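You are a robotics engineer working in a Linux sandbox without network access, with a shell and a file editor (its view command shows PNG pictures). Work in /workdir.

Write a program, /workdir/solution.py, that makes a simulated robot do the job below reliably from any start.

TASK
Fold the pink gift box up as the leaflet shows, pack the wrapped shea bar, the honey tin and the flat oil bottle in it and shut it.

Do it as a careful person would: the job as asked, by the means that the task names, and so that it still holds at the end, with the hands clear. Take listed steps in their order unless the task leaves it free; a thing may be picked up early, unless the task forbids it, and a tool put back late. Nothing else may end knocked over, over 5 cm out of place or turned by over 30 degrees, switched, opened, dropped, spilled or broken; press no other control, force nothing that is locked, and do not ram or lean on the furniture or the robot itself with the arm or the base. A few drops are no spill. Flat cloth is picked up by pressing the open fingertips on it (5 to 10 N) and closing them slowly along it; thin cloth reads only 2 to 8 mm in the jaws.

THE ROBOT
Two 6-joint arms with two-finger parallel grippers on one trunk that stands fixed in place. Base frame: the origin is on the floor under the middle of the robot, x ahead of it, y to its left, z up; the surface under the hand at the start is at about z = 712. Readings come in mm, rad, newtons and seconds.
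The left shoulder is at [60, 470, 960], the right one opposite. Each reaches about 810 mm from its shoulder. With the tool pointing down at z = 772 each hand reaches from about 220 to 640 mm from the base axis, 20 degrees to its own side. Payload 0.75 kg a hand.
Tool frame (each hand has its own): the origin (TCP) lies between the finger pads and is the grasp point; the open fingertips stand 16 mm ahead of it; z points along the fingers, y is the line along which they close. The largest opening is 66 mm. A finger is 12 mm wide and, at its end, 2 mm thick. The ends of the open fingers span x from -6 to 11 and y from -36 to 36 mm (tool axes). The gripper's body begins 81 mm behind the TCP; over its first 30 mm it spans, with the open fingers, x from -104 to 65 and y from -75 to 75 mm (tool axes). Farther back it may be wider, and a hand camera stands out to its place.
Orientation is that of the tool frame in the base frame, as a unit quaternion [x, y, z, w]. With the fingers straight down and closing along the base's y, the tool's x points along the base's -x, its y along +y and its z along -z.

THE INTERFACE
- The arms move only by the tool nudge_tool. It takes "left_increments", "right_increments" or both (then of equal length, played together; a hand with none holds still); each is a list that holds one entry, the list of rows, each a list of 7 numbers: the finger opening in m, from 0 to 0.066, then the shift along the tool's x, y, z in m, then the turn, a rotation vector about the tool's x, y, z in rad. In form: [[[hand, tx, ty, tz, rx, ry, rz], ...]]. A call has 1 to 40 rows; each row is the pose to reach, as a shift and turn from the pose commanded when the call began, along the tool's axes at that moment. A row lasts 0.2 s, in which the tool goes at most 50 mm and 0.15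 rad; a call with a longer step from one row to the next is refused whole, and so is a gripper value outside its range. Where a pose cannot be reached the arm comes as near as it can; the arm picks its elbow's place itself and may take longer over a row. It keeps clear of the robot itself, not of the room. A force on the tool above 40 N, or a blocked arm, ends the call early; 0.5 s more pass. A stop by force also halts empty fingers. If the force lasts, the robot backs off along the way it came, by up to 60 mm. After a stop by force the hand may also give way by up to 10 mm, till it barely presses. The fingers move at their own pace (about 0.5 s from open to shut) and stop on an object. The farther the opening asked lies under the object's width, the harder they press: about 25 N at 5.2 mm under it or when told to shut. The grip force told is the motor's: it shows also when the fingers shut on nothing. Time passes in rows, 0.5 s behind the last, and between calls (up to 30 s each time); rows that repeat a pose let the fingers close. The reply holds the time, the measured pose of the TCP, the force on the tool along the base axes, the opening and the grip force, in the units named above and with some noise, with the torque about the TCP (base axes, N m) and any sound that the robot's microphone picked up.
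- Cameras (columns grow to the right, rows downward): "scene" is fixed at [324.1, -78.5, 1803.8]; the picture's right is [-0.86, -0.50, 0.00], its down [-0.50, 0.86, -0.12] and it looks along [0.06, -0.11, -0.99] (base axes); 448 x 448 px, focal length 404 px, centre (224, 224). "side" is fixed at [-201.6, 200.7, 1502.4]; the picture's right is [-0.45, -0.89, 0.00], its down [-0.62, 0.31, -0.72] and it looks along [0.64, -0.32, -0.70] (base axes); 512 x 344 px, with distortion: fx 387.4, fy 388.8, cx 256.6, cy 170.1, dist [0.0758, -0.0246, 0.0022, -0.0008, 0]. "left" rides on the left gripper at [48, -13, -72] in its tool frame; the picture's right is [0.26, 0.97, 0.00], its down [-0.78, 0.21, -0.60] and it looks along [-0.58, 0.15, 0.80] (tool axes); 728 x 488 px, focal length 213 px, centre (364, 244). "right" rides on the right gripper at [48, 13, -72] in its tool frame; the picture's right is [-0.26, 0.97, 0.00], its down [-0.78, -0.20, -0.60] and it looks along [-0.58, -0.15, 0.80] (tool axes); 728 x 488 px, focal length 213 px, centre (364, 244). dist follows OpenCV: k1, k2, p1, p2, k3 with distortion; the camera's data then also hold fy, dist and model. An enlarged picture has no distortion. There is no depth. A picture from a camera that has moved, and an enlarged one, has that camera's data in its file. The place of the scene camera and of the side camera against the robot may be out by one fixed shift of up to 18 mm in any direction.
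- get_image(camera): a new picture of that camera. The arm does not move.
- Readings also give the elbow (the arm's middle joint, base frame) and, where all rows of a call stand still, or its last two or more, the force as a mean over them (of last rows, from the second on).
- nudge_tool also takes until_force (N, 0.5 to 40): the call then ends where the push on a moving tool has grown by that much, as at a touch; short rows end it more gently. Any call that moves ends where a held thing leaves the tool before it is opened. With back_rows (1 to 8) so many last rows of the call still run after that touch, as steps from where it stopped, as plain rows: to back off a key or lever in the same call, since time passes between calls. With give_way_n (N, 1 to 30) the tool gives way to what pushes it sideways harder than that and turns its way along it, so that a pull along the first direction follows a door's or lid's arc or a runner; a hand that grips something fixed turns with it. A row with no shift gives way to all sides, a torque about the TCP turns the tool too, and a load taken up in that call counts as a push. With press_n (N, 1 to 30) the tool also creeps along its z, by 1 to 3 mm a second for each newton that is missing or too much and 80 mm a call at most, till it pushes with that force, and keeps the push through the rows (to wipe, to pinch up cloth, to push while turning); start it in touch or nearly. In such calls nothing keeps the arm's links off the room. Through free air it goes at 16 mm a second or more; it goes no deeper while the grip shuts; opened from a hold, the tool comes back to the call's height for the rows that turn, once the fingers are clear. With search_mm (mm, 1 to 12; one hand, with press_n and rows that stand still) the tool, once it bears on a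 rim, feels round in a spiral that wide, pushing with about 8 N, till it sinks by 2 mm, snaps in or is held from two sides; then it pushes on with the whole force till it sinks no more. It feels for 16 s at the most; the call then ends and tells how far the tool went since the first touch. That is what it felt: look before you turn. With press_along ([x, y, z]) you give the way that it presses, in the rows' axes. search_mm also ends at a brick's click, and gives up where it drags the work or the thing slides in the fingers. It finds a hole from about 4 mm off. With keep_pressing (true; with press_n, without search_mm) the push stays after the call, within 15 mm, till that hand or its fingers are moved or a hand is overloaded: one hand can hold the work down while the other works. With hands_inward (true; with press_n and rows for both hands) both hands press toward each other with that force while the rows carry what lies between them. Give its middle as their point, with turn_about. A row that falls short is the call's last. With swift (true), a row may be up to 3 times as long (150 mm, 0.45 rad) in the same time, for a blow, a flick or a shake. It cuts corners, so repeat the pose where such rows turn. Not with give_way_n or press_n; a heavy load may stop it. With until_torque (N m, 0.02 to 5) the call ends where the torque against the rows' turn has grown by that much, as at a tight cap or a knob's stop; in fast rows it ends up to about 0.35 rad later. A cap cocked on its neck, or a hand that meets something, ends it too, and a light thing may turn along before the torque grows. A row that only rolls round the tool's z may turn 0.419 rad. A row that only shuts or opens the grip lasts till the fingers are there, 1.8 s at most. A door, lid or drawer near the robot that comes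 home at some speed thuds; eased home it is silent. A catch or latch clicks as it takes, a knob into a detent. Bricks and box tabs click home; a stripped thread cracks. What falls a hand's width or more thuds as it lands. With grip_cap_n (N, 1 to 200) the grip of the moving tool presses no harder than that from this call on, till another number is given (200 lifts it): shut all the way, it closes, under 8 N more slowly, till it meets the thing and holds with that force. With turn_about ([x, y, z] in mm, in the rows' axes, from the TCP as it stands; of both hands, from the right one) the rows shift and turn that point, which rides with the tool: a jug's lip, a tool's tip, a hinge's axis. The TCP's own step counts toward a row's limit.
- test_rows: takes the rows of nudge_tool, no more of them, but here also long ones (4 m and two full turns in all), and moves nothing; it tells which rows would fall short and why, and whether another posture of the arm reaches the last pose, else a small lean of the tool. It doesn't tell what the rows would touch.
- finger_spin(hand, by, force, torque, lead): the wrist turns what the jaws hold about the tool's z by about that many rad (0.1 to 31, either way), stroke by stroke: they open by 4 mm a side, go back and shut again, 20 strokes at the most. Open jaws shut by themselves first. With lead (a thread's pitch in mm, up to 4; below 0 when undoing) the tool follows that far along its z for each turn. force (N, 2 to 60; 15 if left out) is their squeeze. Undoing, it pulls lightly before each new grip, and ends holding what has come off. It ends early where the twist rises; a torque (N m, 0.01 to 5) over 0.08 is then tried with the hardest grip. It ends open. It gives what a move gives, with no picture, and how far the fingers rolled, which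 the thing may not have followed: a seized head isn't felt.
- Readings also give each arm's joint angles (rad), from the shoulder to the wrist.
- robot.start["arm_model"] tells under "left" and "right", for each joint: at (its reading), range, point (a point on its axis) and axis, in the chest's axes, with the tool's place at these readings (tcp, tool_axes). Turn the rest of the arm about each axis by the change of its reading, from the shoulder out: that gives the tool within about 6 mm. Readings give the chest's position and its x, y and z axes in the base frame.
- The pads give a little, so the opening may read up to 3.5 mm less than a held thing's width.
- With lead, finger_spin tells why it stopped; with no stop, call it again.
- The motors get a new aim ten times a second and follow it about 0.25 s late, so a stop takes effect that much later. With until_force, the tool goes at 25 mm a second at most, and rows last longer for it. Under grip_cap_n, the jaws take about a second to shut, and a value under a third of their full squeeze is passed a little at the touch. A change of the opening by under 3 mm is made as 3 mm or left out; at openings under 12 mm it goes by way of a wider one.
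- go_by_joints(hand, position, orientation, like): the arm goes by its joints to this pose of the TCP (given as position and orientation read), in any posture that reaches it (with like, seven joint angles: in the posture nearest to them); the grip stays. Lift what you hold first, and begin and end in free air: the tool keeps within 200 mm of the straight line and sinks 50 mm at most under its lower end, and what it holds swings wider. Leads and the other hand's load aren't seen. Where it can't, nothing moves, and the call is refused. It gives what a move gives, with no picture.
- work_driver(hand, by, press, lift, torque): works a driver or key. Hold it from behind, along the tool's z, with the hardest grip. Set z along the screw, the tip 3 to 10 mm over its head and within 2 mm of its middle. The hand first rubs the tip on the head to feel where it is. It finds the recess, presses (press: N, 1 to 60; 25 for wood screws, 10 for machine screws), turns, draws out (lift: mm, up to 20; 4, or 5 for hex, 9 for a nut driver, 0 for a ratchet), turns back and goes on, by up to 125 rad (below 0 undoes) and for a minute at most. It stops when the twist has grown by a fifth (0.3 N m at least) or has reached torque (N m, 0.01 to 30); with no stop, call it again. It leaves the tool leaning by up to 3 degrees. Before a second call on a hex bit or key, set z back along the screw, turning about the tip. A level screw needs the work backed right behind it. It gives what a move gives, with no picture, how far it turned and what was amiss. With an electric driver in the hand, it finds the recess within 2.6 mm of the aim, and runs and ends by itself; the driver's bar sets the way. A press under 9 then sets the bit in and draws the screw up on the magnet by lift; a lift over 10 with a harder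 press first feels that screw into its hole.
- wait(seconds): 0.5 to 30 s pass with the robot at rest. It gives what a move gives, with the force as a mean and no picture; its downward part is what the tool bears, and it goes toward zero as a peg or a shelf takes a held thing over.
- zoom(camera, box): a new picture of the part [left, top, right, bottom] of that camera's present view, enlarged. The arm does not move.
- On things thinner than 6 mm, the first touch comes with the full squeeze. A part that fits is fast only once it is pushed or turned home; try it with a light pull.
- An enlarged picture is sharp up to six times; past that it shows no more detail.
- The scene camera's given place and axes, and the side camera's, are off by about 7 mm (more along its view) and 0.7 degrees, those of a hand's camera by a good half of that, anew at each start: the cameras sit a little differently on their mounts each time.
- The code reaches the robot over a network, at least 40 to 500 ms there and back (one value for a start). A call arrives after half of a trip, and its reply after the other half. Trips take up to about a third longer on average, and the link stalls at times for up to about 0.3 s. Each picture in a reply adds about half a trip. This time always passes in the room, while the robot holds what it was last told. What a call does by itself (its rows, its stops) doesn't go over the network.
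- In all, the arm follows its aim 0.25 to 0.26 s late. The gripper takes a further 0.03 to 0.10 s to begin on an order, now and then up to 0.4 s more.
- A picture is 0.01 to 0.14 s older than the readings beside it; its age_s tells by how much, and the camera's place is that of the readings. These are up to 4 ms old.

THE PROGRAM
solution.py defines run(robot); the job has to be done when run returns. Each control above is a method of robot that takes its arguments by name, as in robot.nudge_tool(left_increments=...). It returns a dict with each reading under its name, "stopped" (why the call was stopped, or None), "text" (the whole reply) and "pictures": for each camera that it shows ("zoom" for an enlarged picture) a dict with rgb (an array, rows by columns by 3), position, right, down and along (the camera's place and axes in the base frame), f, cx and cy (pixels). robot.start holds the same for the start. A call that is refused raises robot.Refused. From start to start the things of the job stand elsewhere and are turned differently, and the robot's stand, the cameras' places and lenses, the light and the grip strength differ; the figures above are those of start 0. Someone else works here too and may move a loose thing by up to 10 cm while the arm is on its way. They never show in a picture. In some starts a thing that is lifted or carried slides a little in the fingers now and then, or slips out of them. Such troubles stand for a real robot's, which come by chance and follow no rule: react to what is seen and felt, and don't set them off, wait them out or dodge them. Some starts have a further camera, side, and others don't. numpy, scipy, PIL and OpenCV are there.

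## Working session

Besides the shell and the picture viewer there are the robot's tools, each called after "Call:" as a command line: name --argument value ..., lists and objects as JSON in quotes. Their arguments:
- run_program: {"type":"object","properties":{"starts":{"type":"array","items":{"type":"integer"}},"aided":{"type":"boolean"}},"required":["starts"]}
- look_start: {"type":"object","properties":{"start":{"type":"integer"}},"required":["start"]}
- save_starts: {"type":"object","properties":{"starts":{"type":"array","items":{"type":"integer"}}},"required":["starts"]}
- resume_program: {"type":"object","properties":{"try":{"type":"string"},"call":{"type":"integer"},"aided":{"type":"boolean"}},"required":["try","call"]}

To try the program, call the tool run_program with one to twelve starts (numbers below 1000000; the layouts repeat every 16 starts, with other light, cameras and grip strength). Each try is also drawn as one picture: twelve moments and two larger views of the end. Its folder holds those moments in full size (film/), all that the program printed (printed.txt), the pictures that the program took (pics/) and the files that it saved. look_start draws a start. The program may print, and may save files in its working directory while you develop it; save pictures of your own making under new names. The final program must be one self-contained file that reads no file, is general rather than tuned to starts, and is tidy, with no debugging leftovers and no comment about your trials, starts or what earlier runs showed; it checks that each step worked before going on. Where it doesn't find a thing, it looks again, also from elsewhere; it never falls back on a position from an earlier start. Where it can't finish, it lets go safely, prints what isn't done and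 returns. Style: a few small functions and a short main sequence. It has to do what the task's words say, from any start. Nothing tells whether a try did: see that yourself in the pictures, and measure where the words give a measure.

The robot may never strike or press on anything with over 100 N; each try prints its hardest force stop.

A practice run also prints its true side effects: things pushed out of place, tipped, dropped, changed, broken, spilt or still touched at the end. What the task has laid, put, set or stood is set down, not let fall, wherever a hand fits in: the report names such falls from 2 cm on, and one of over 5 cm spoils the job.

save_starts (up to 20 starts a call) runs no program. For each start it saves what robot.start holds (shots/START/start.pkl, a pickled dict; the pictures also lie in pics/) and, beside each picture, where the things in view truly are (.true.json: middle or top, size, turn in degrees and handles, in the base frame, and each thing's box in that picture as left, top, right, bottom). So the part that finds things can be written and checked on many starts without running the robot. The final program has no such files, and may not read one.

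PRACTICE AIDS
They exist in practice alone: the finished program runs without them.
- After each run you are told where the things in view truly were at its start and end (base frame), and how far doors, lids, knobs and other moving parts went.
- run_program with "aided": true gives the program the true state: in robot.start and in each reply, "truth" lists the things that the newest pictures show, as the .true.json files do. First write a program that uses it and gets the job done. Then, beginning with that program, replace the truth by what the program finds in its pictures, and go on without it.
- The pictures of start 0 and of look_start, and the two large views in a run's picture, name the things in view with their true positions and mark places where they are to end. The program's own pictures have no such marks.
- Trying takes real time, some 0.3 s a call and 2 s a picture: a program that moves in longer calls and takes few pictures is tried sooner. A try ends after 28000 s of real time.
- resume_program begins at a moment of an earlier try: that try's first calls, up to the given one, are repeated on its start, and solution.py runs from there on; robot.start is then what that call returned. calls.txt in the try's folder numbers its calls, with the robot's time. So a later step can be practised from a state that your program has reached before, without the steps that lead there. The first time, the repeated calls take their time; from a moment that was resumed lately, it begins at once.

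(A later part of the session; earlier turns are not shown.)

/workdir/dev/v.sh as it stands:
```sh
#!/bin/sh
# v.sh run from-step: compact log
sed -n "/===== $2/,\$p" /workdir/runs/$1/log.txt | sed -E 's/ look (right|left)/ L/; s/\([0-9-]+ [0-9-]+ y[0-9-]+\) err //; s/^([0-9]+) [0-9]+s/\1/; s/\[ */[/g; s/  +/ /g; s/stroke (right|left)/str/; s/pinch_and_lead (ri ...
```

Call:
run_program --starts '[16,17,18,19,20,21,23,24]' --aided true

```text
start 16: the program ran to its end; ended at 209 s after 83 calls; force stops 0; side effects: none; picture: runs/078_start16/film.png
truly, at the start (base frame, mm): pink gift box middle [268.0, -178.0, 713.0], turned -177.0 degrees; wrapped shea bar middle [585.0, -80.0, 722.0], turned 46.0 degrees; pink gift box inside top [268.0, -179.0, 715.0], turned -177.0 degrees; honey tin middle [344.0, 89.0, 722.0], turned 95.0 degrees; flat oil bottle middle [454.0, 18.0, 721.0], turned 121.0 degrees; pink gift box left back ear middle [383.0, -268.0, 713.0], turned to 0.0 degrees (shut 90.0, open 0.0); pink gift box left side middle [379.0, -172.0, 713.0], turned to 0.0 degrees (shut 90.0, open 0.0); pink gift box back wall middle [273.0, -273.0, 713.0], turned to -0.0 degrees (shut 90.0, open 0.0); pink gift box left lid wing middle [377.0, -362.0, 713.0], turned to 0.0 degrees (shut 90.0, open 0.0); pink gift box left front ear middle [374.0, -75.0, 713.0], turned to -0.0 degrees (shut 90.0, open 0.0); pink gift box lid middle [277.0, -364.0, 713.0], turned to -0.0 degrees (shut 90.0, open 0.0); pink gift box front wall middle [264.0, -82.0, 713.0], turned to -0.0 degrees (shut 90.0, open 0.0); pink gift box inner wall middle [261.0, -28.0, 713.0], turned to 0.0 degrees (shut 90.0, open 0.0); pink gift box wall top middle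 [262.0, -55.0, 713.0], turned to -0.0 degrees (shut 90.0, open 0.0); blue dish middle [346.0, 220.0, 719.0], turned 0.0 degrees; pink gift box right back ear middle [162.0, -278.0, 713.0], turned to 0.0 degrees (shut 90.0, open 0.0)
truly, at the end (base frame, mm): pink gift box middle [268.0, -178.0, 713.0], turned -177.0 degrees; wrapped shea bar middle [585.0, -80.0, 722.0], turned 46.0 degrees; pink gift box inside top [268.0, -179.0, 715.0], turned -177.0 degrees; honey tin middle [519.0, 138.0, 722.0], turned -129.0 degrees; flat oil bottle middle [454.0, 18.0, 721.0], turned 121.0 degrees; beeswax candle middle [246.0, 335.0, 732.0], turned 0.0 degrees; red candle cup middle [246.0, 415.0, 727.0], turned 0.0 degrees; pink gift box lid middle [277.0, -364.0, 713.0], turned to -0.0 degrees (shut 90.0, open 0.0); pink gift box lid flap middle [281.0, -450.0, 713.0], turned to 0.0 degrees (shut 90.0, open 0.0); pink gift box right lid wing middle [177.0, -371.0, 713.0], turned to 0.0 degrees (shut 90.0, open 0.0); white bowl middle [406.0, 350.0, 744.0], turned 0.0 degrees; pink gift box left lid wing middle [377.0, -362.0, 713.0], turned to 0.0 degrees (shut 90.0, open 0.0); pink gift box back wall middle [273.0, -273.0, 713.0], turned to -0.0 degrees (shut 90.0, open 0.0); pink gift box right back ear middle [162.0, -278.0, 713.0], turned to 0.0 degrees (shut 90.0, open 0.0); copper spoon middle [246.0, 558.0, 720.0], turned 90.0 degrees; pink gift box left back ear middle [383.0, -268.0, 713.0], turned to 0.0 degrees (shut 90.0, open 0.0)
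truly, parts that move: pink gift box left back ear turns from 90 (shut) to 0 (open) degrees: 0 at the start, 0 to 0 on the way, 0 at the end; pink gift box left side turns from 90 (shut) to 0 (open) degrees: 0 at the start, 0 to 0 on the way, 0 at the end; pink gift box back wall turns from 90 (shut) to 0 (open) degrees: -0 at the start, -0 to -0 on the way, -0 at the end; pink gift box left lid wing turns from 90 (shut) to 0 (open) degrees: 0 at the start, 0 to 0 on the way, 0 at the end; pink gift box left front ear turns from 90 (shut) to 0 (open) degrees: -0 at the start, -0 to -0 on the way, -0 at the end; pink gift box lid turns from 90 (shut) to 0 (open) degrees: -0 at the start, -0 to -0 on the way, -0 at the end; pink gift box front wall turns from 90 (shut) to 0 (open) degrees: -0 at the start, -0 to -0 on the way, -0 at the end; pink gift box inner wall turns from 90 (shut) to 0 (open) degrees: 0 at the start, 0 to 0 on the way, 0 at the end

start 17: the program ran to its end; ended at 250 s after 88 calls; force stops 0; side effects: none; picture: runs/078_start17/film.png
truly, at the start (base frame, mm): pink gift box middle [341.0, -232.0, 713.0], turned -114.0 degrees; wrapped shea bar middle [492.0, -30.0, 722.0], turned 173.0 degrees; pink gift box inside top [342.0, -233.0, 715.0], turned -114.0 degrees; honey tin middle [327.0, 35.0, 722.0], turned -100.0 degrees; flat oil bottle middle [465.0, 92.0, 721.0], turned 133.0 degrees; pink gift box back wall middle [428.0, -271.0, 713.0], turned to -0.0 degrees (shut 90.0, open 0.0); pink gift box right back ear middle [383.0, -372.0, 713.0], turned to 0.0 degrees (shut 90.0, open 0.0); pink gift box lid middle [511.0, -308.0, 713.0], turned to 0.0 degrees (shut 90.0, open 0.0); pink gift box right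 lid wing middle [473.0, -401.0, 713.0], turned to 0.0 degrees (shut 90.0, open 0.0); pink gift box right side middle [296.0, -333.0, 713.0], turned to 0.0 degrees (shut 90.0, open 0.0); pink gift box left back ear middle [473.0, -170.0, 713.0], turned to 0.0 degrees (shut 90.0, open 0.0); pink gift box lid flap middle [589.0, -344.0, 713.0], turned to 0.0 degrees (shut 90.0, open 0.0); pink gift box left lid wing middle [554.0, -218.0, 713.0], turned to 0.0 degrees (shut 90.0, open 0.0); leaflet middle [486.0, -603.0, 845.0], turned -177.0 degrees; pink gift box left front ear middle [297.0, -92.0, 713.0], turned to -0.0 degrees (shut 90.0, open 0.0); pink gift box left side middle [386.0, -131.0, 713.0], turned to 0.0 degrees (shut 90.0, open 0.0)
truly, at the end (base frame, mm): pink gift box middle [341.0, -232.0, 713.0], turned -114.0 degrees; wrapped shea bar middle [492.0, -30.0, 722.0], turned 173.0 degrees; pink gift box inside top [342.0, -233.0, 715.0], turned -114.0 degrees; honey tin middle [518.0, 165.0, 722.0], turned -18.0 degrees; flat oil bottle middle [465.0, 92.0, 721.0], turned 133.0 degrees; red candle cup middle [246.0, 415.0, 727.0], turned 0.0 degrees; beeswax candle middle [246.0, 335.0, 732.0], turned 0.0 degrees; pink gift box right side middle [296.0, -333.0, 713.0], turned to 0.0 degrees (shut 90.0, open 0.0); white bowl middle [406.0, 350.0, 744.0], turned 0.0 degrees; pink gift box right front ear middle [207.0, -293.0, 713.0], turned to -0.0 degrees (shut 90.0, open 0.0); pink gift box right back ear middle [383.0, -372.0, 713.0], turned to 0.0 degrees (shut 90.0, open 0.0); copper spoon middle [246.0, 558.0, 720.0], turned 90.0 degrees; warmer base middle [396.0, 540.0, 722.0], turned -90.0 degrees; blue dish middle [346.0, 220.0, 719.0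], turned 0.0 degrees; pink gift box front wall middle [253.0, -193.0, 713.0], turned to -0.0 degrees (shut 90.0, open 0.0); pink gift box wall top middle [228.0, -182.0, 713.0], turned to -0.0 degrees (shut 90.0, open 0.0)
truly, parts that move: pink gift box back wall turns from 90 (shut) to 0 (open) degrees: -0 at the start, -0 to -0 on the way, -0 at the end; pink gift box right back ear turns from 90 (shut) to 0 (open) degrees: 0 at the start, 0 to 0 on the way, 0 at the end; pink gift box lid turns from 90 (shut) to 0 (open) degrees: 0 at the start, 0 to 0 on the way, 0 at the end; pink gift box right lid wing turns from 90 (shut) to 0 (open) degrees: 0 at the start, 0 to 0 on the way, 0 at the end; pink gift box right side turns from 90 (shut) to 0 (open) degrees: 0 at the start, 0 to 0 on the way, 0 at the end; pink gift box left back ear turns from 90 (shut) to 0 (open) degrees: 0 at the start, 0 to 0 on the way, 0 at the end; pink gift box lid flap turns from 90 (shut) to 0 (open) degrees: 0 at the start, 0 to 0 on the way, 0 at the end; pink gift box left lid wing turns from 90 (shut) to 0 (open) degrees: 0 at the start, 0 to 0 on the way, 0 at the end

start 18: the program ran to its end; ended at 565 s after 232 calls; force stops 0; side effects: none; picture: runs/078_start18/film.png
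truly, at the start (base frame, mm): pink gift box middle [463.0, -35.0, 713.0], turned -170.0 degrees; wrapped shea bar middle [518.0, 186.0, 722.0], turned 138.0 degrees; pink gift box inside top [463.0, -36.0, 715.0], turned -170.0 degrees; honey tin middle [280.0, 159.0, 722.0], turned 118.0 degrees; flat oil bottle middle [364.0, 183.0, 721.0], turned -158.0 degrees; pink gift box right side middle [354.0, -53.0, 713.0], turned to 0.0 degrees (shut 90.0, open 0.0); pink gift box right front ear middle [338.0, 43.0, 713.0], turned to -0.0 degrees (shut 90.0, open 0.0); pink gift box right back ear middle [370.0, -147.0, 713.0], turned to 0.0 degrees (shut 90.0, open 0.0); pink gift box front wall middle [447.0, 60.0, 713.0], turned to -0.0 degrees (shut 90.0, open 0.0); pink gift box wall top middle [442.0, 87.0, 713.0], turned to -0.0 degrees (shut 90.0, open 0.0); pink gift box back wall middle [479.0, -129.0, 713.0], turned to -0.0 degrees (shut 90.0, open 0.0); pink gift box inner wall middle [438.0, 113.0, 713.0], turned to 0.0 degrees (shut 90.0, open 0.0); blue dish middle [396.0, 370.0, 719.0], turned 0.0 degrees; pink gift box right lid wing middle [396.0, -238.0, 713.0], turned to 0.0 degrees (shut 90.0, open 0.0); pink gift box left side middle [572.0, -16.0, 713.0], turned to 0.0 degrees (shut 90.0, open 0.0); pink gift box lid middle [494.0, -218.0, 713.0], turned to 0.0 degrees (shut 90.0, open 0.0)
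truly, at the end (base frame, mm): pink gift box middle [552.0, -26.0, 714.0], turned -169.0 degrees; wrapped shea bar middle [543.0, 204.0, 722.0], turned -59.0 degrees; pink gift box inside top [552.0, -28.0, 715.0], turned -169.0 degrees; honey tin middle [279.0, 250.0, 722.0], turned 115.0 degrees; flat oil bottle middle [359.0, 266.0, 721.0], turned -33.0 degrees; beeswax candle middle [296.0, 485.0, 732.0], turned 0.0 degrees; blue dish middle [396.0, 370.0, 719.0], turned 0.0 degrees; red candle cup middle [296.0, 565.0, 727.0], turned 0.0 degrees; white bowl middle [456.0, 500.0, 744.0], turned 0.0 degrees; pink gift box right lid wing middle [489.0, -231.0, 714.0], turned to 0.1 degrees (shut 90.0, open 0.0); leaflet middle [611.0, -465.0, 845.0], turned -156.0 degrees; pink gift box right back ear middle [463.0, -140.0, 724.0], turned to -0.1 degrees (shut 90.0, open 0.0)
truly, parts that move: pink gift box right side turns from 90 (shut) to 0 (open) degrees: 0 at the start, 0 to 50.4 on the way, 25.7 at the end; pink gift box right front ear turns from 90 (shut) to 0 (open) degrees: -0 at the start, -0.2 to -0 on the way, -0.2 at the end; pink gift box right back ear turns from 90 (shut) to 0 (open) degrees: 0 at the start, -0.1 to 0.1 on the way, -0.1 at the end; pink gift box front wall turns from 90 (shut) to 0 (open) degrees: -0 at the start, -0 to 0.4 on the way, 0 at the end; pink gift box wall top turns from 90 (shut) to 0 (open) degrees: -0 at the start, -0 to -0 on the way, -0 at the end; pink gift box back wall turns from 90 (shut) to 0 (open) degrees: -0 at the start, -0.1 to 0.3 on the way, -0 at the end; pink gift box inner wall turns from 90 (shut) to 0 (open) degrees: 0 at the start, 0 to 0 on the way, 0 at the end; pink gift box right lid wing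 turns from 90 (shut) to 0 (open) degrees: 0 at the start, 0 to 0.1 on the way, 0.1 at the end

start 19: the program ran to its end; ended at 2278 s after 964 calls; force stops 0; side effects: kit box right dust is still touched; wrapped shea bar was let fall 3 cm into its place; picture: runs/078_start19/film.png
truly, at the start (base frame, mm): pink gift box middle [354.0, -92.0, 713.0], turned 180.0 degrees; wrapped shea bar middle [573.0, 36.0, 722.0], turned 21.0 degrees; pink gift box inside top [354.0, -93.0, 715.0], turned 180.0 degrees; honey tin middle [335.0, 146.0, 722.0], turned -177.0 degrees; flat oil bottle middle [488.0, 104.0, 721.0], turned 157.0 degrees; blue dish middle [346.0, 270.0, 719.0], turned 0.0 degrees; pink gift box inner wall middle [355.0, 59.0, 713.0], turned to 0.0 degrees (shut 90.0, open 0.0); pink gift box wall top middle [355.0, 32.0, 713.0], turned to -0.0 degrees (shut 90.0, open 0.0); pink gift box front wall middle [355.0, 4.0, 713.0], turned to -0.0 degrees (shut 90.0, open 0.0); pink gift box back wall middle [354.0, -187.0, 713.0], turned to -0.0 degrees (shut 90.0, open 0.0); pink gift box right side middle [243.0, -91.0, 713.0], turned to 0.0 degrees (shut 90.0, open 0.0); pink gift box left front ear middle [465.0, 5.0, 713.0], turned to -0.0 degrees (shut 90.0, open 0.0); pink gift box left side middle [465.0, -92.0, 713.0], turned to 0.0 degrees (shut 90.0, open 0.0); pink gift box right back ear middle [243.0, -186.0, 713.0], turned to 0.0 degrees (shut 90.0, open 0.0); white bowl middle [406.0, 400.0, 744.0], turned 0.0 degrees; pink gift box right front ear middle [244.0, 6.0, 713.0], turned to -0.0 degrees (shut 90.0, open 0.0)
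truly, at the end (base frame, mm): pink gift box middle [240.0, 26.0, 713.0], turned -170.0 degrees; wrapped shea bar middle [531.0, 68.0, 722.0], turned 15.0 degrees; pink gift box inside top [240.0, 24.0, 715.0], turned -170.0 degrees; honey tin middle [231.0, 55.0, 725.0], turned -137.0 degrees; flat oil bottle middle [290.0, 14.0, 724.0], turned -173.0 degrees; beeswax candle middle [246.0, 385.0, 732.0], turned 0.0 degrees; red candle cup middle [246.0, 465.0, 727.0], turned 0.0 degrees; pink gift box lid flap middle [268.0, -137.0, 872.0], turned to 72.3 degrees (shut 90.0, open 0.0); white bowl middle [406.0, 400.0, 744.0], turned 0.0 degrees; blue dish middle [346.0, 270.0, 719.0], turned 0.0 degrees; pink gift box right lid wing middle [181.0, -116.0, 813.0], turned to 89.1 degrees (shut 90.0, open 0.0); copper spoon middle [246.0, 608.0, 720.0], turned 90.0 degrees; pink gift box lid middle [264.0, -115.0, 801.0], turned to 18.1 degrees (shut 90.0, open 0.0); warmer base middle [396.0, 590.0, 722.0], turned -90.0 degrees; pink gift box wall top middle [229.0, 94.0, 762.0], turned to 84.2 degrees (shut 90.0, open 0.0); pink gift box left lid wing middle [343.0, -88.0, 813.0], turned to 89.4 degrees (shut 90.0, open 0.0)
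truly, parts that move: pink gift box inner wall turns from 90 (shut) to 0 (open) degrees: 0 at the start, 0 to 125.8 on the way, 94.9 at the end; pink gift box wall top turns from 90 (shut) to 0 (open) degrees: -0 at the start, -0.3 to 89.5 on the way, 84.2 at the end; pink gift box front wall turns from 90 (shut) to 0 (open) degrees: -0 at the start, -0.2 to 91 on the way, 89.4 at the end; pink gift box back wall turns from 90 (shut) to 0 (open) degrees: -0 at the start, -1.9 to 90.5 on the way, 40.3 at the end; pink gift box right side turns from 90 (shut) to 0 (open) degrees: 0 at the start, 0 to 142.9 on the way, 88.9 at the end; pink gift box left front ear turns from 90 (shut) to 0 (open) degrees: -0 at the start, -10.6 to 135 on the way, 89.6 at the end; pink gift box left side turns from 90 (shut) to 0 (open) degrees: 0 at the start, 0 to 139.6 on the way, 89.4 at the end; pink gift box right back ear turns from 90 (shut) to 0 (open) degrees: 0 at the start, -18.6 to 134 on the way, 84.8 at the end

start 20: the program ran to its end; ended at 222 s after 81 calls; force stops 0; side effects: none; picture: runs/078_start20/film.png
truly, at the start (base frame, mm): pink gift box middle [397.0, -73.0, 713.0], turned -144.0 degrees; wrapped shea bar middle [581.0, 112.0, 722.0], turned -85.0 degrees; pink gift box inside top [398.0, -74.0, 715.0], turned -144.0 degrees; honey tin middle [249.0, 153.0, 722.0], turned -113.0 degrees; flat oil bottle middle [379.0, 171.0, 721.0], turned 109.0 degrees; pink gift box left front ear middle [428.0, 71.0, 713.0], turned to -0.0 degrees (shut 90.0, open 0.0); pink gift box right side middle [308.0, -139.0, 713.0], turned to 0.0 degrees (shut 90.0, open 0.0); pink gift box inner wall middle [308.0, 48.0, 713.0], turned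 to 0.0 degrees (shut 90.0, open 0.0); blue dish middle [346.0, 320.0, 719.0], turned 0.0 degrees; pink gift box wall top middle [324.0, 26.0, 713.0], turned to -0.0 degrees (shut 90.0, open 0.0); pink gift box right back ear middle [364.0, -215.0, 713.0], turned to 0.0 degrees (shut 90.0, open 0.0); pink gift box right front ear middle [250.0, -60.0, 713.0], turned to -0.0 degrees (shut 90.0, open 0.0); pink gift box front wall middle [340.0, 4.0, 713.0], turned to -0.0 degrees (shut 90.0, open 0.0); pink gift box back wall middle [454.0, -150.0, 713.0], turned to -0.0 degrees (shut 90.0, open 0.0); pink gift box left side middle [486.0, -7.0, 713.0], turned to 0.0 degrees (shut 90.0, open 0.0); pink gift box right lid wing middle [429.0, -285.0, 713.0], turned to 0.0 degrees (shut 90.0, open 0.0)
truly, at the end (base frame, mm): pink gift box middle [397.0, -73.0, 713.0], turned -144.0 degrees; wrapped shea bar middle [581.0, 112.0, 722.0], turned -85.0 degrees; pink gift box inside top [398.0, -74.0, 715.0], turned -144.0 degrees; honey tin middle [294.0, 218.0, 722.0], turned -70.0 degrees; flat oil bottle middle [379.0, 171.0, 721.0], turned 109.0 degrees; beeswax candle middle [246.0, 435.0, 732.0], turned 0.0 degrees; red candle cup middle [246.0, 515.0, 727.0], turned 0.0 degrees; white bowl middle [406.0, 450.0, 744.0], turned 0.0 degrees; blue dish middle [346.0, 320.0, 719.0], turned 0.0 degrees; pink gift box right lid wing middle [429.0, -285.0, 713.0], turned to 0.0 degrees (shut 90.0, open 0.0); pink gift box right back ear middle [364.0, -215.0, 713.0], turned to 0.0 degrees (shut 90.0, open 0.0); warmer base middle [396.0, 640.0, 722.0], turned -90.0 degrees; pink gift box right side middle [308.0, -139.0, 713.0], turned to 0.0 degrees (shut 90.0, open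 0.0); leaflet middle [573.0, -557.0, 845.0], turned -165.0 degrees
truly, parts that move: pink gift box left front ear turns from 90 (shut) to 0 (open) degrees: -0 at the start, -0 to -0 on the way, -0 at the end; pink gift box right side turns from 90 (shut) to 0 (open) degrees: 0 at the start, 0 to 0 on the way, 0 at the end; pink gift box inner wall turns from 90 (shut) to 0 (open) degrees: 0 at the start, 0 to 0 on the way, 0 at the end; pink gift box wall top turns from 90 (shut) to 0 (open) degrees: -0 at the start, -0 to -0 on the way, -0 at the end; pink gift box right back ear turns from 90 (shut) to 0 (open) degrees: 0 at the start, 0 to 0 on the way, 0 at the end; pink gift box right front ear turns from 90 (shut) to 0 (open) degrees: -0 at the start, -0 to -0 on the way, -0 at the end; pink gift box front wall turns from 90 (shut) to 0 (open) degrees: -0 at the start, -0 to -0 on the way, -0 at the end; pink gift box back wall turns from 90 (shut) to 0 (open) degrees: -0 at the start, -0 to -0 on the way, -0 at the end

start 21: the program ran to its end; ended at 3112 s after 1170 calls; force stops 0; side effects: none; picture: runs/078_start21/film.png
truly, at the start (base frame, mm): pink gift box middle [469.0, -172.0, 713.0], turned -174.0 degrees; wrapped shea bar middle [427.0, 109.0, 722.0], turned 54.0 degrees; pink gift box inside top [469.0, -173.0, 715.0], turned -174.0 degrees; honey tin middle [339.0, 54.0, 722.0], turned -173.0 degrees; flat oil bottle middle [513.0, 140.0, 721.0], turned 146.0 degrees; pink gift box right side middle [359.0, -183.0, 713.0], turned to 0.0 degrees (shut 90.0, open 0.0); pink gift box right back ear middle [369.0, -278.0, 713.0], turned to 0.0 degrees (shut 90.0, open 0.0); pink gift box right front ear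 middle [349.0, -87.0, 713.0], turned to -0.0 degrees (shut 90.0, open 0.0); pink gift box back wall middle [479.0, -267.0, 713.0], turned to -0.0 degrees (shut 90.0, open 0.0); pink gift box front wall middle [459.0, -77.0, 713.0], turned to -0.0 degrees (shut 90.0, open 0.0); pink gift box right lid wing middle [389.0, -371.0, 713.0], turned to 0.0 degrees (shut 90.0, open 0.0); pink gift box wall top middle [456.0, -49.0, 713.0], turned to -0.0 degrees (shut 90.0, open 0.0); pink gift box lid middle [489.0, -357.0, 713.0], turned to -0.0 degrees (shut 90.0, open 0.0); pink gift box inner wall middle [453.0, -23.0, 713.0], turned to 0.0 degrees (shut 90.0, open 0.0); pink gift box left side middle [579.0, -160.0, 713.0], turned to 0.0 degrees (shut 90.0, open 0.0); pink gift box left back ear middle [589.0, -255.0, 713.0], turned to 0.0 degrees (shut 90.0, open 0.0)
truly, at the end (base frame, mm): pink gift box middle [388.0, 58.0, 713.0], turned 166.0 degrees; wrapped shea bar middle [342.0, 49.0, 725.0], turned 76.0 degrees; pink gift box inside top [387.0, 57.0, 715.0], turned 166.0 degrees; honey tin middle [391.0, 88.0, 725.0], turned 164.0 degrees; flat oil bottle middle [425.0, 26.0, 724.0], turned -13.0 degrees; beeswax candle middle [246.0, 385.0, 732.0], turned 0.0 degrees; red candle cup middle [246.0, 465.0, 727.0], turned 0.0 degrees; white bowl middle [406.0, 400.0, 744.0], turned 0.0 degrees; blue dish middle [346.0, 270.0, 719.0], turned 0.0 degrees; copper spoon middle [246.0, 608.0, 720.0], turned 90.0 degrees; warmer base middle [396.0, 590.0, 722.0], turned -90.0 degrees; pink gift box right front ear middle [349.0, 139.0, 738.0], turned to 89.6 degrees (shut 90.0, open 0.0); pink gift box wall top middle [404.0, 125.0, 762.0], turned to 84.9 degrees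 (shut 90.0, open 0.0); pink gift box front wall middle [405.0, 128.0, 738.0], turned to 89.4 degrees (shut 90.0, open 0.0); leaflet middle [547.0, -614.0, 845.0], turned -171.0 degrees; pink gift box inner wall middle [403.0, 121.0, 738.0], turned to 94.2 degrees (shut 90.0, open 0.0)
truly, parts that move: pink gift box right side turns from 90 (shut) to 0 (open) degrees: 0 at the start, 0 to 147.3 on the way, 89.2 at the end; pink gift box right back ear turns from 90 (shut) to 0 (open) degrees: 0 at the start, -29.8 to 134.4 on the way, 89.4 at the end; pink gift box right front ear turns from 90 (shut) to 0 (open) degrees: -0 at the start, -29.8 to 134.3 on the way, 89.6 at the end; pink gift box back wall turns from 90 (shut) to 0 (open) degrees: -0 at the start, -2.7 to 90.5 on the way, 87.4 at the end; pink gift box front wall turns from 90 (shut) to 0 (open) degrees: -0 at the start, -1 to 90.7 on the way, 89.4 at the end; pink gift box right lid wing turns from 90 (shut) to 0 (open) degrees: 0 at the start, 0 to 158.8 on the way, 91.5 at the end; pink gift box wall top turns from 90 (shut) to 0 (open) degrees: -0 at the start, -0.3 to 89 on the way, 84.9 at the end; pink gift box lid turns from 90 (shut) to 0 (open) degrees: -0 at the start, -0.1 to 92.9 on the way, 92.9 at the end

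start 23: the program ran to its end; ended at 2166 s after 854 calls; force stops 0; side effects: none; picture: runs/078_start23/film.png
truly, at the start (base frame, mm): pink gift box middle [376.0, -154.0, 713.0], turned 150.0 degrees; wrapped shea bar middle [459.0, 73.0, 722.0], turned -83.0 degrees; pink gift box inside top [376.0, -156.0, 715.0], turned 150.0 degrees; honey tin middle [310.0, 98.0, 722.0], turned -124.0 degrees; flat oil bottle middle [548.0, 136.0, 721.0], turned 79.0 degrees; pink gift box left side middle [472.0, -210.0, 713.0], turned to 0.0 degrees (shut 90.0, open 0.0); pink gift box left back ear middle [424.0, -292.0, 713.0], turned to 0.0 degrees (shut 90.0, open 0.0); pink gift box back wall middle [328.0, -237.0, 713.0], turned to -0.0 degrees (shut 90.0, open 0.0); pink gift box left front ear middle [521.0, -126.0, 713.0], turned to -0.0 degrees (shut 90.0, open 0.0); blue dish middle [346.0, 220.0, 719.0], turned 0.0 degrees; pink gift box front wall middle [425.0, -72.0, 713.0], turned to -0.0 degrees (shut 90.0, open 0.0); pink gift box wall top middle [438.0, -48.0, 713.0], turned to -0.0 degrees (shut 90.0, open 0.0); pink gift box left lid wing middle [368.0, -368.0, 713.0], turned to 0.0 degrees (shut 90.0, open 0.0); pink gift box right front ear middle [330.0, -15.0, 713.0], turned to -0.0 degrees (shut 90.0, open 0.0); pink gift box right side middle [281.0, -99.0, 713.0], turned to 0.0 degrees (shut 90.0, open 0.0); pink gift box lid middle [283.0, -315.0, 713.0], turned to -0.0 degrees (shut 90.0, open 0.0)
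truly, at the end (base frame, mm): pink gift box middle [376.0, -22.0, 713.0], turned 178.0 degrees; wrapped shea bar middle [334.0, -47.0, 725.0], turned -91.0 degrees; pink gift box inside top [376.0, -24.0, 715.0], turned 178.0 degrees; honey tin middle [373.0, 6.0, 725.0], turned -65.0 degrees; flat oil bottle middle [418.0, -56.0, 724.0], turned -2.0 degrees; beeswax candle middle [246.0, 335.0, 732.0], turned 0.0 degrees; red candle cup middle [246.0, 415.0, 727.0], turned 0.0 degrees; white bowl middle [406.0, 350.0, 744.0], turned 0.0 degrees; copper spoon middle [246.0, 558.0, 720.0], turned 90.0 degrees; warmer base middle [396.0, 540.0, 722.0], turned -90.0 degrees; blue dish middle [346.0, 220.0, 719.0], turned 0.0 degrees; leaflet middle [422.0, -653.0, 845.0], turned -169.0 degrees; pink gift box right back ear middle [313.0, -88.0, 738.0], turned to 89.5 degrees (shut 90.0, open 0.0); pink gift box back wall middle [373.0, -94.0, 738.0], turned to 88.8 degrees (shut 90.0, open 0.0); pink gift box wall top middle [379.0, 46.0, 762.0], turned to 86.6 degrees (shut 90.0, open 0.0); pink gift box right front ear middle [321.0, 48.0, 738.0], turned to 89.6 degrees (shut 90.0, open 0.0)
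truly, parts that move: pink gift box left side turns from 90 (shut) to 0 (open) degrees: 0 at the start, 0 to 138.4 on the way, 89.2 at the end; pink gift box left back ear turns from 90 (shut) to 0 (open) degrees: 0 at the start, -8 to 136.1 on the way, 89.5 at the end; pink gift box back wall turns from 90 (shut) to 0 (open) degrees: -0 at the start, -0.4 to 90.5 on the way, 88.8 at the end; pink gift box left front ear turns from 90 (shut) to 0 (open) degrees: -0 at the start, -8 to 135.3 on the way, 89.6 at the end; pink gift box front wall turns from 90 (shut) to 0 (open) degrees: -0 at the start, -0.3 to 90.6 on the way, 89.4 at the end; pink gift box wall top turns from 90 (shut) to 0 (open) degrees: -0 at the start, -0.6 to 89.9 on the way, 86.6 at the end; pink gift box left lid wing turns from 90 (shut) to 0 (open) degrees: 0 at the start, 0 to 162.2 on the way, 87.9 at the end; pink gift box right front ear turns from 90 (shut) to 0 (open) degrees: -0 at the start, -17.9 to 135 on the way, 89.6 at the end

start 24: the program ran to its end; ended at 2592 s after 1008 calls; force stops 0; side effects: none; picture: runs/078_start24/film.png
truly, at the start (base frame, mm): pink gift box middle [322.0, -179.0, 713.0], turned -87.0 degrees; wrapped shea bar middle [472.0, 17.0, 722.0], turned 130.0 degrees; pink gift box inside top [324.0, -179.0, 715.0], turned -87.0 degrees; honey tin middle [606.0, 204.0, 722.0], turned 92.0 degrees; flat oil bottle middle [327.0, 31.0, 721.0], turned 132.0 degrees; pink gift box right side middle [327.0, -290.0, 713.0], turned to 0.0 degrees (shut 90.0, open 0.0); pink gift box back wall middle [418.0, -175.0, 713.0], turned to -0.0 degrees (shut 90.0, open 0.0); pink gift box right back ear middle [422.0, -285.0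, 713.0], turned to 0.0 degrees (shut 90.0, open 0.0); pink gift box front wall middle [226.0, -184.0, 713.0], turned to -0.0 degrees (shut 90.0, open 0.0); pink gift box right front ear middle [230.0, -294.0, 713.0], turned to -0.0 degrees (shut 90.0, open 0.0); pink gift box wall top middle [199.0, -185.0, 713.0], turned to -0.0 degrees (shut 90.0, open 0.0); pink gift box left side middle [317.0, -69.0, 713.0], turned to 0.0 degrees (shut 90.0, open 0.0); pink gift box lid middle [508.0, -170.0, 713.0], turned to 0.0 degrees (shut 90.0, open 0.0); pink gift box right lid wing middle [516.0, -270.0, 713.0], turned to 0.0 degrees (shut 90.0, open 0.0); pink gift box left back ear middle [412.0, -64.0, 713.0], turned to 0.0 degrees (shut 90.0, open 0.0); pink gift box inner wall middle [172.0, -186.0, 713.0], turned to 0.0 degrees (shut 90.0, open 0.0)
truly, at the end (base frame, mm): pink gift box middle [370.0, -9.0, 713.0], turned 178.0 degrees; wrapped shea bar middle [332.0, -33.0, 725.0], turned 90.0 degrees; pink gift box inside top [370.0, -10.0, 715.0], turned 178.0 degrees; honey tin middle [366.0, 23.0, 725.0], turned 32.0 degrees; flat oil bottle middle [414.0, -33.0, 724.0], turned 180.0 degrees; beeswax candle middle [246.0, 385.0, 732.0], turned 0.0 degrees; red candle cup middle [246.0, 465.0, 727.0], turned 0.0 degrees; white bowl middle [406.0, 400.0, 744.0], turned 0.0 degrees; blue dish middle [346.0, 270.0, 719.0], turned 0.0 degrees; leaflet middle [506.0, -528.0, 845.0], turned -161.0 degrees; copper spoon middle [246.0, 608.0, 720.0], turned 90.0 degrees; pink gift box right back ear middle [309.0, -75.0, 738.0], turned to 89.4 degrees (shut 90.0, open 0.0); pink gift box back wall middle [368.0, -81.0, 738.0], turned to 87.2 degrees (shut 90.0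, open 0.0); pink gift box wall top middle [372.0, 60.0, 762.0], turned to 81.0 degrees (shut 90.0, open 0.0); pink gift box right front ear middle [315.0, 61.0, 738.0], turned to 89.6 degrees (shut 90.0, open 0.0)
truly, parts that move: pink gift box right side turns from 90 (shut) to 0 (open) degrees: 0 at the start, 0 to 140.9 on the way, 89.2 at the end; pink gift box back wall turns from 90 (shut) to 0 (open) degrees: -0 at the start, -1.1 to 90.5 on the way, 87.2 at the end; pink gift box right back ear turns from 90 (shut) to 0 (open) degrees: 0 at the start, -13.3 to 134.7 on the way, 89.4 at the end; pink gift box front wall turns from 90 (shut) to 0 (open) degrees: -0 at the start, -0.3 to 90.6 on the way, 89.5 at the end; pink gift box right front ear turns from 90 (shut) to 0 (open) degrees: -0 at the start, -13.3 to 134.4 on the way, 89.6 at the end; pink gift box wall top turns from 90 (shut) to 0 (open) degrees: -0 at the start, -0.9 to 90.8 on the way, 81 at the end; pink gift box left side turns from 90 (shut) to 0 (open) degrees: 0 at the start, 0 to 139.1 on the way, 89.2 at the end; pink gift box lid turns from 90 (shut) to 0 (open) degrees: 0 at the start, -0.2 to 91.2 on the way, 91.2 at the end
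```

```bash
cd /workdir; for s in 16 17 18 19 20 21 23 24; do echo "--- $s"; grep -E "=====|Trouble|GAVE|Trace|Error" runs/078_start$s/log.txt | cut -c1-130 | sed -E 's/ real.*//' | tr '\n' ';'; echo; done
```

```text
--- 16
===== 0 calibrate call 0 0s;===== 1 clear_the_way call 33 94s;Trouble making room for the blank the flat oil bottle is no longer where it was;Trouble making room for the blank the flat oil bottle is no longer where it was;Trouble making room for the blank the flat oil bottle is no longer where it was;GAVE UP;===== end call 83 209s;
--- 17
===== 0 calibrate call 0 0s;===== 1 clear_the_way call 34 116s;Trouble making room for the blank the honey tin is no longer where it was;Trouble making room for the blank the flat oil bottle is no longer where it was;Trouble making room for the blank the flat oil bottle is no longer where it was;GAVE UP;===== end call 88 250s;
--- 18
===== 0 calibrate call 0 0s;===== 1 clear_the_way call 33 95s;Trouble making room for the blank the honey tin is no longer where it was;===== 2 fetch_blank call 75 193s;Trouble bringing the blank within reach a flap does not stay up;Trouble bringing the blank within reach the right camera cannot be brought there;Trouble bringing the blank within reach the right camera cannot be brought there;GAVE UP;===== end call 232 564s;
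--- 19
===== 0 calibrate call 0 0s;===== 1 clear_the_way call 33 96s;===== 2 fetch_blank call 50 134s;===== 3 fold_sides call 125 319s;===== 4 fold_ears call 270 683s;===== 5 lock_front call 366 969s;===== 6 crease_lid call 510 1248s;===== 7 raise_back call 692 1653s;Trouble raising the back wall stopped in row 3 (left hand): the held thing left the tool; the commanded pose is now the measured o;Trouble raising the back wall the back wall has not taken its crease;===== 8 pack call 814 1967s;Trouble packing the gifts the wrapped shea bar has slipped from the fingers;Trouble packing the gifts the flat oil bottle is not to be seen;Trouble packing the gifts the flat oil bottle is not to be seen;GAVE UP;===== end call 964 2278s;
--- 20
===== 0 calibrate call 0 0s;===== 1 clear_the_way call 33 101s;Trouble making room for the blank the flat oil bottle is no longer where it was;Trouble making room for the blank the flat oil bottle is no longer where it was;Trouble making room for the blank the flat oil bottle is no longer where it was;GAVE UP;===== end call 81 222s;
--- 21
===== 0 calibrate call 0 0s;===== 1 clear_the_way call 34 114s;===== 2 fetch_blank call 65 195s;Trouble bringing the blank within reach a flap does not stay up;===== 3 fold_sides call 286 728s;===== 4 fold_ears call 411 1057s;===== 5 lock_front call 509 1393s;===== 6 crease_lid call 642 1685s;Trouble creasing the lid's wings and flap a flap does not stay up;===== 7 raise_back call 985 2578s;Trouble raising the back wall stopped in row 3 (left hand): the held thing left the tool; the commanded pose is now the measured o;===== 8 pack call 1065 2820s;===== 9 shut_lid call 1124 2971s;===== end call 1170 3111s;
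--- 23
===== 0 calibrate call 0 0s;===== 1 clear_the_way call 33 101s;===== 2 fetch_blank call 66 181s;===== 3 fold_sides call 128 327s;===== 4 fold_ears call 266 692s;===== 5 lock_front call 364 998s;===== 6 crease_lid call 508 1286s;===== 7 raise_back call 710 1773s;===== 8 pack call 753 1908s;===== 9 shut_lid call 811 2052s;===== end call 854 2165s;
--- 24
===== 0 calibrate call 0 0s;===== 1 clear_the_way call 33 106s;===== 2 fetch_blank call 64 179s;===== 3 fold_sides call 127 357s;===== 4 fold_ears call 266 729s;===== 5 lock_front call 362 1030s;Trouble locking the front wall stopped in row 1 (left hand): the held thing left the tool; the commanded pose is now the measured ;Trouble locking the front wall a flap does not stay up;===== 6 crease_lid call 691 1759s;===== 7 raise_back call 866 2199s;===== 8 pack call 909 2341s;===== 9 shut_lid call 965 2473s;===== end call 1008 2591s;
```

```bash
cd /workdir; for s in 16 17 20; do dev/v.sh 078_start$s 1 230 | cut -c1-900; done; ls runs/078_start16/pics | grep -v json | tail -8;  ls runs/078_start17/pics | grep -v json | tail -8; ls runs/078_start20/pics | grep -v json | tail -6
```

```text
===== 1 clear_the_way call 33 94s real 38s (268 -178 713 y-177 t0)
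33 find_items tin s0.79 [344 89 722][11 6] t0 bottle s0.81 [454 18 721][11 7] t0 bar s0.79 [585 -80 722][10 7] t0; 34 take left tin tin s0.70 [344 88 722][0 0] t0 w49.5; 39 set_down left tin tin s0.70 [519 138 722] t0 w57.6; 47 find_items tin s0.80 [519 138 722][17 10] t0 bottle s0.81 [454 18 721][17 10] t0 bar s0.79 [585 -80 722][17 10] t0; 
49 take right bottle RAISED Failed('the flat oil bottle is no longer where it was') (268 -178 713 y-177 t0)
Trouble making room for the blank the flat oil bottle is no longer where it was
58 find_items tin s0.81 [519 138 722][21 13] t0 bottle s0.82 [454 18 721][21 12] t0 bar s0.79 [585 -80 722][21 12] t0; 
59 take left bottle RAISED Failed('the flat oil bottle is no longer where it was') (268 -178 713 y-177 t0)
Trouble making room for the blank the flat oil bottle is no longer where it was
70 find_items tin s0.81 [519 138 722][24 14] t0 bottle s0.81 [454 18 721][23 14] t0 bar s0.79 [585 -80 722][24 14] t0; 
71 take left bottle RAISED Failed('the flat oil bottle is no longer where it was') (268 -178 713 y-177 t0)
Trouble making room for the blank the flat oil bottle is no longer where it was
GAVE UP; 
===== end call 83 209s real 87s (268 -178 713 y-177 t0)

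===== 1 clear_the_way call 34 116s real 47s (341 -232 713 y-114 t0)
34 find_items tin s0.80 [327 35 722][11 -5] t0 bottle s0.87 [465 92 721][11 -5] t0 bar s0.83 [492 -30 722][11 -5] t0; 
35 take left tin RAISED Failed('the honey tin is no longer where it was') (341 -232 713 y-114 t0)
Trouble making room for the blank the honey tin is no longer where it was
49 find_items tin s0.80 [289 119 722][16 -6] t0 bottle s0.88 [465 92 721][16 -7] t0 bar s0.84 [492 -30 722][16 -7] t0; 50 take left tin tin s0.77 [288 119 722][5 -3] t0 w49.3; 55 set_down left tin tin s0.77 [518 165 722] t0 w58.3; 63 find_items tin s0.84 [518 165 722][18 -7] t0 bottle s0.87 [465 92 721][19 -9] t0 bar s0.84 [492 -30 722][19 -9] t0; 
66 take left bottle RAISED Failed('the flat oil bottle is no longer where it was') (341 -232 713 y-114 t0)
Trouble making room for the blank the flat oil bottle is no longer where it was
75 find_items tin s0.84 [518 165 722][20 -9] t0 bottle s0.87 [465 92 721][20 -10] t0 bar s0.84 [492 -30 722][20 -10] t0; 
76 take left bottle RAISED Failed('the flat oil bottle is no longer where it was') (341 -232 713 y-114 t0)
Trouble making room for the blank the flat oil bottle is no longer where it was
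GAVE UP; 
===== end call 88 250s real 102s (341 -232 713 y-114 t0)

===== 1 clear_the_way call 33 101s real 42s (397 -73 713 y-144 t0)
33 find_items tin s0.77 [249 153 722][-3 3] t0 bottle s0.82 [379 171 721][-7 3] t0 bar s0.72 [581 112 722][-4 6] t0; 34 take left tin tin s0.76 [250 151 722][5 1] t0 w49.5; 39 set_down left tin tin s0.76 [294 218 722] t0 w58.5; 47 find_items tin s0.80 [294 218 722][-9 7] t0 bottle s0.82 [379 171 721][-11 6] t0 bar s0.72 [581 112 722][-9 9] t0; 
49 take left bottle RAISED Failed('the flat oil bottle is no longer where it was') (397 -73 713 y-144 t0)
Trouble making room for the blank the flat oil bottle is no longer where it was
58 find_items tin s0.80 [294 218 722][-11 8] t0 bottle s0.82 [379 171 721][-14 8] t0 bar s0.71 [581 112 722][-11 11] t0; 
59 take left bottle RAISED Failed('the flat oil bottle is no longer where it was') (397 -73 713 y-144 t0)
Trouble making room for the blank the flat oil bottle is no longer where it was
71 find_items tin s0.80 [294 218 722][-12 9] t0 bottle s0.82 [379 171 721][-15 9] t0 bar s0.72 [581 112 722][-13 12] t0; 
72 take left bottle RAISED Failed('the flat oil bottle is no longer where it was') (397 -73 713 y-144 t0)
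Trouble making room for the blank the flat oil bottle is no longer where it was
GAVE UP; 
===== end call 81 222s real 91s (397 -73 713 y-144 t0)

046_zoom.png
049_left.png
065_zoom.png
068_right.png
077_zoom.png
082_left.png
092_zoom.png
095_left.png
049_zoom.png
053_left.png
068_zoom.png
071_left.png
088_zoom.png
090_left.png
100_zoom.png
102_left.png
065_zoom.png
068_left.png
077_zoom.png
080_left.png
092_zoom.png
095_left.png
```

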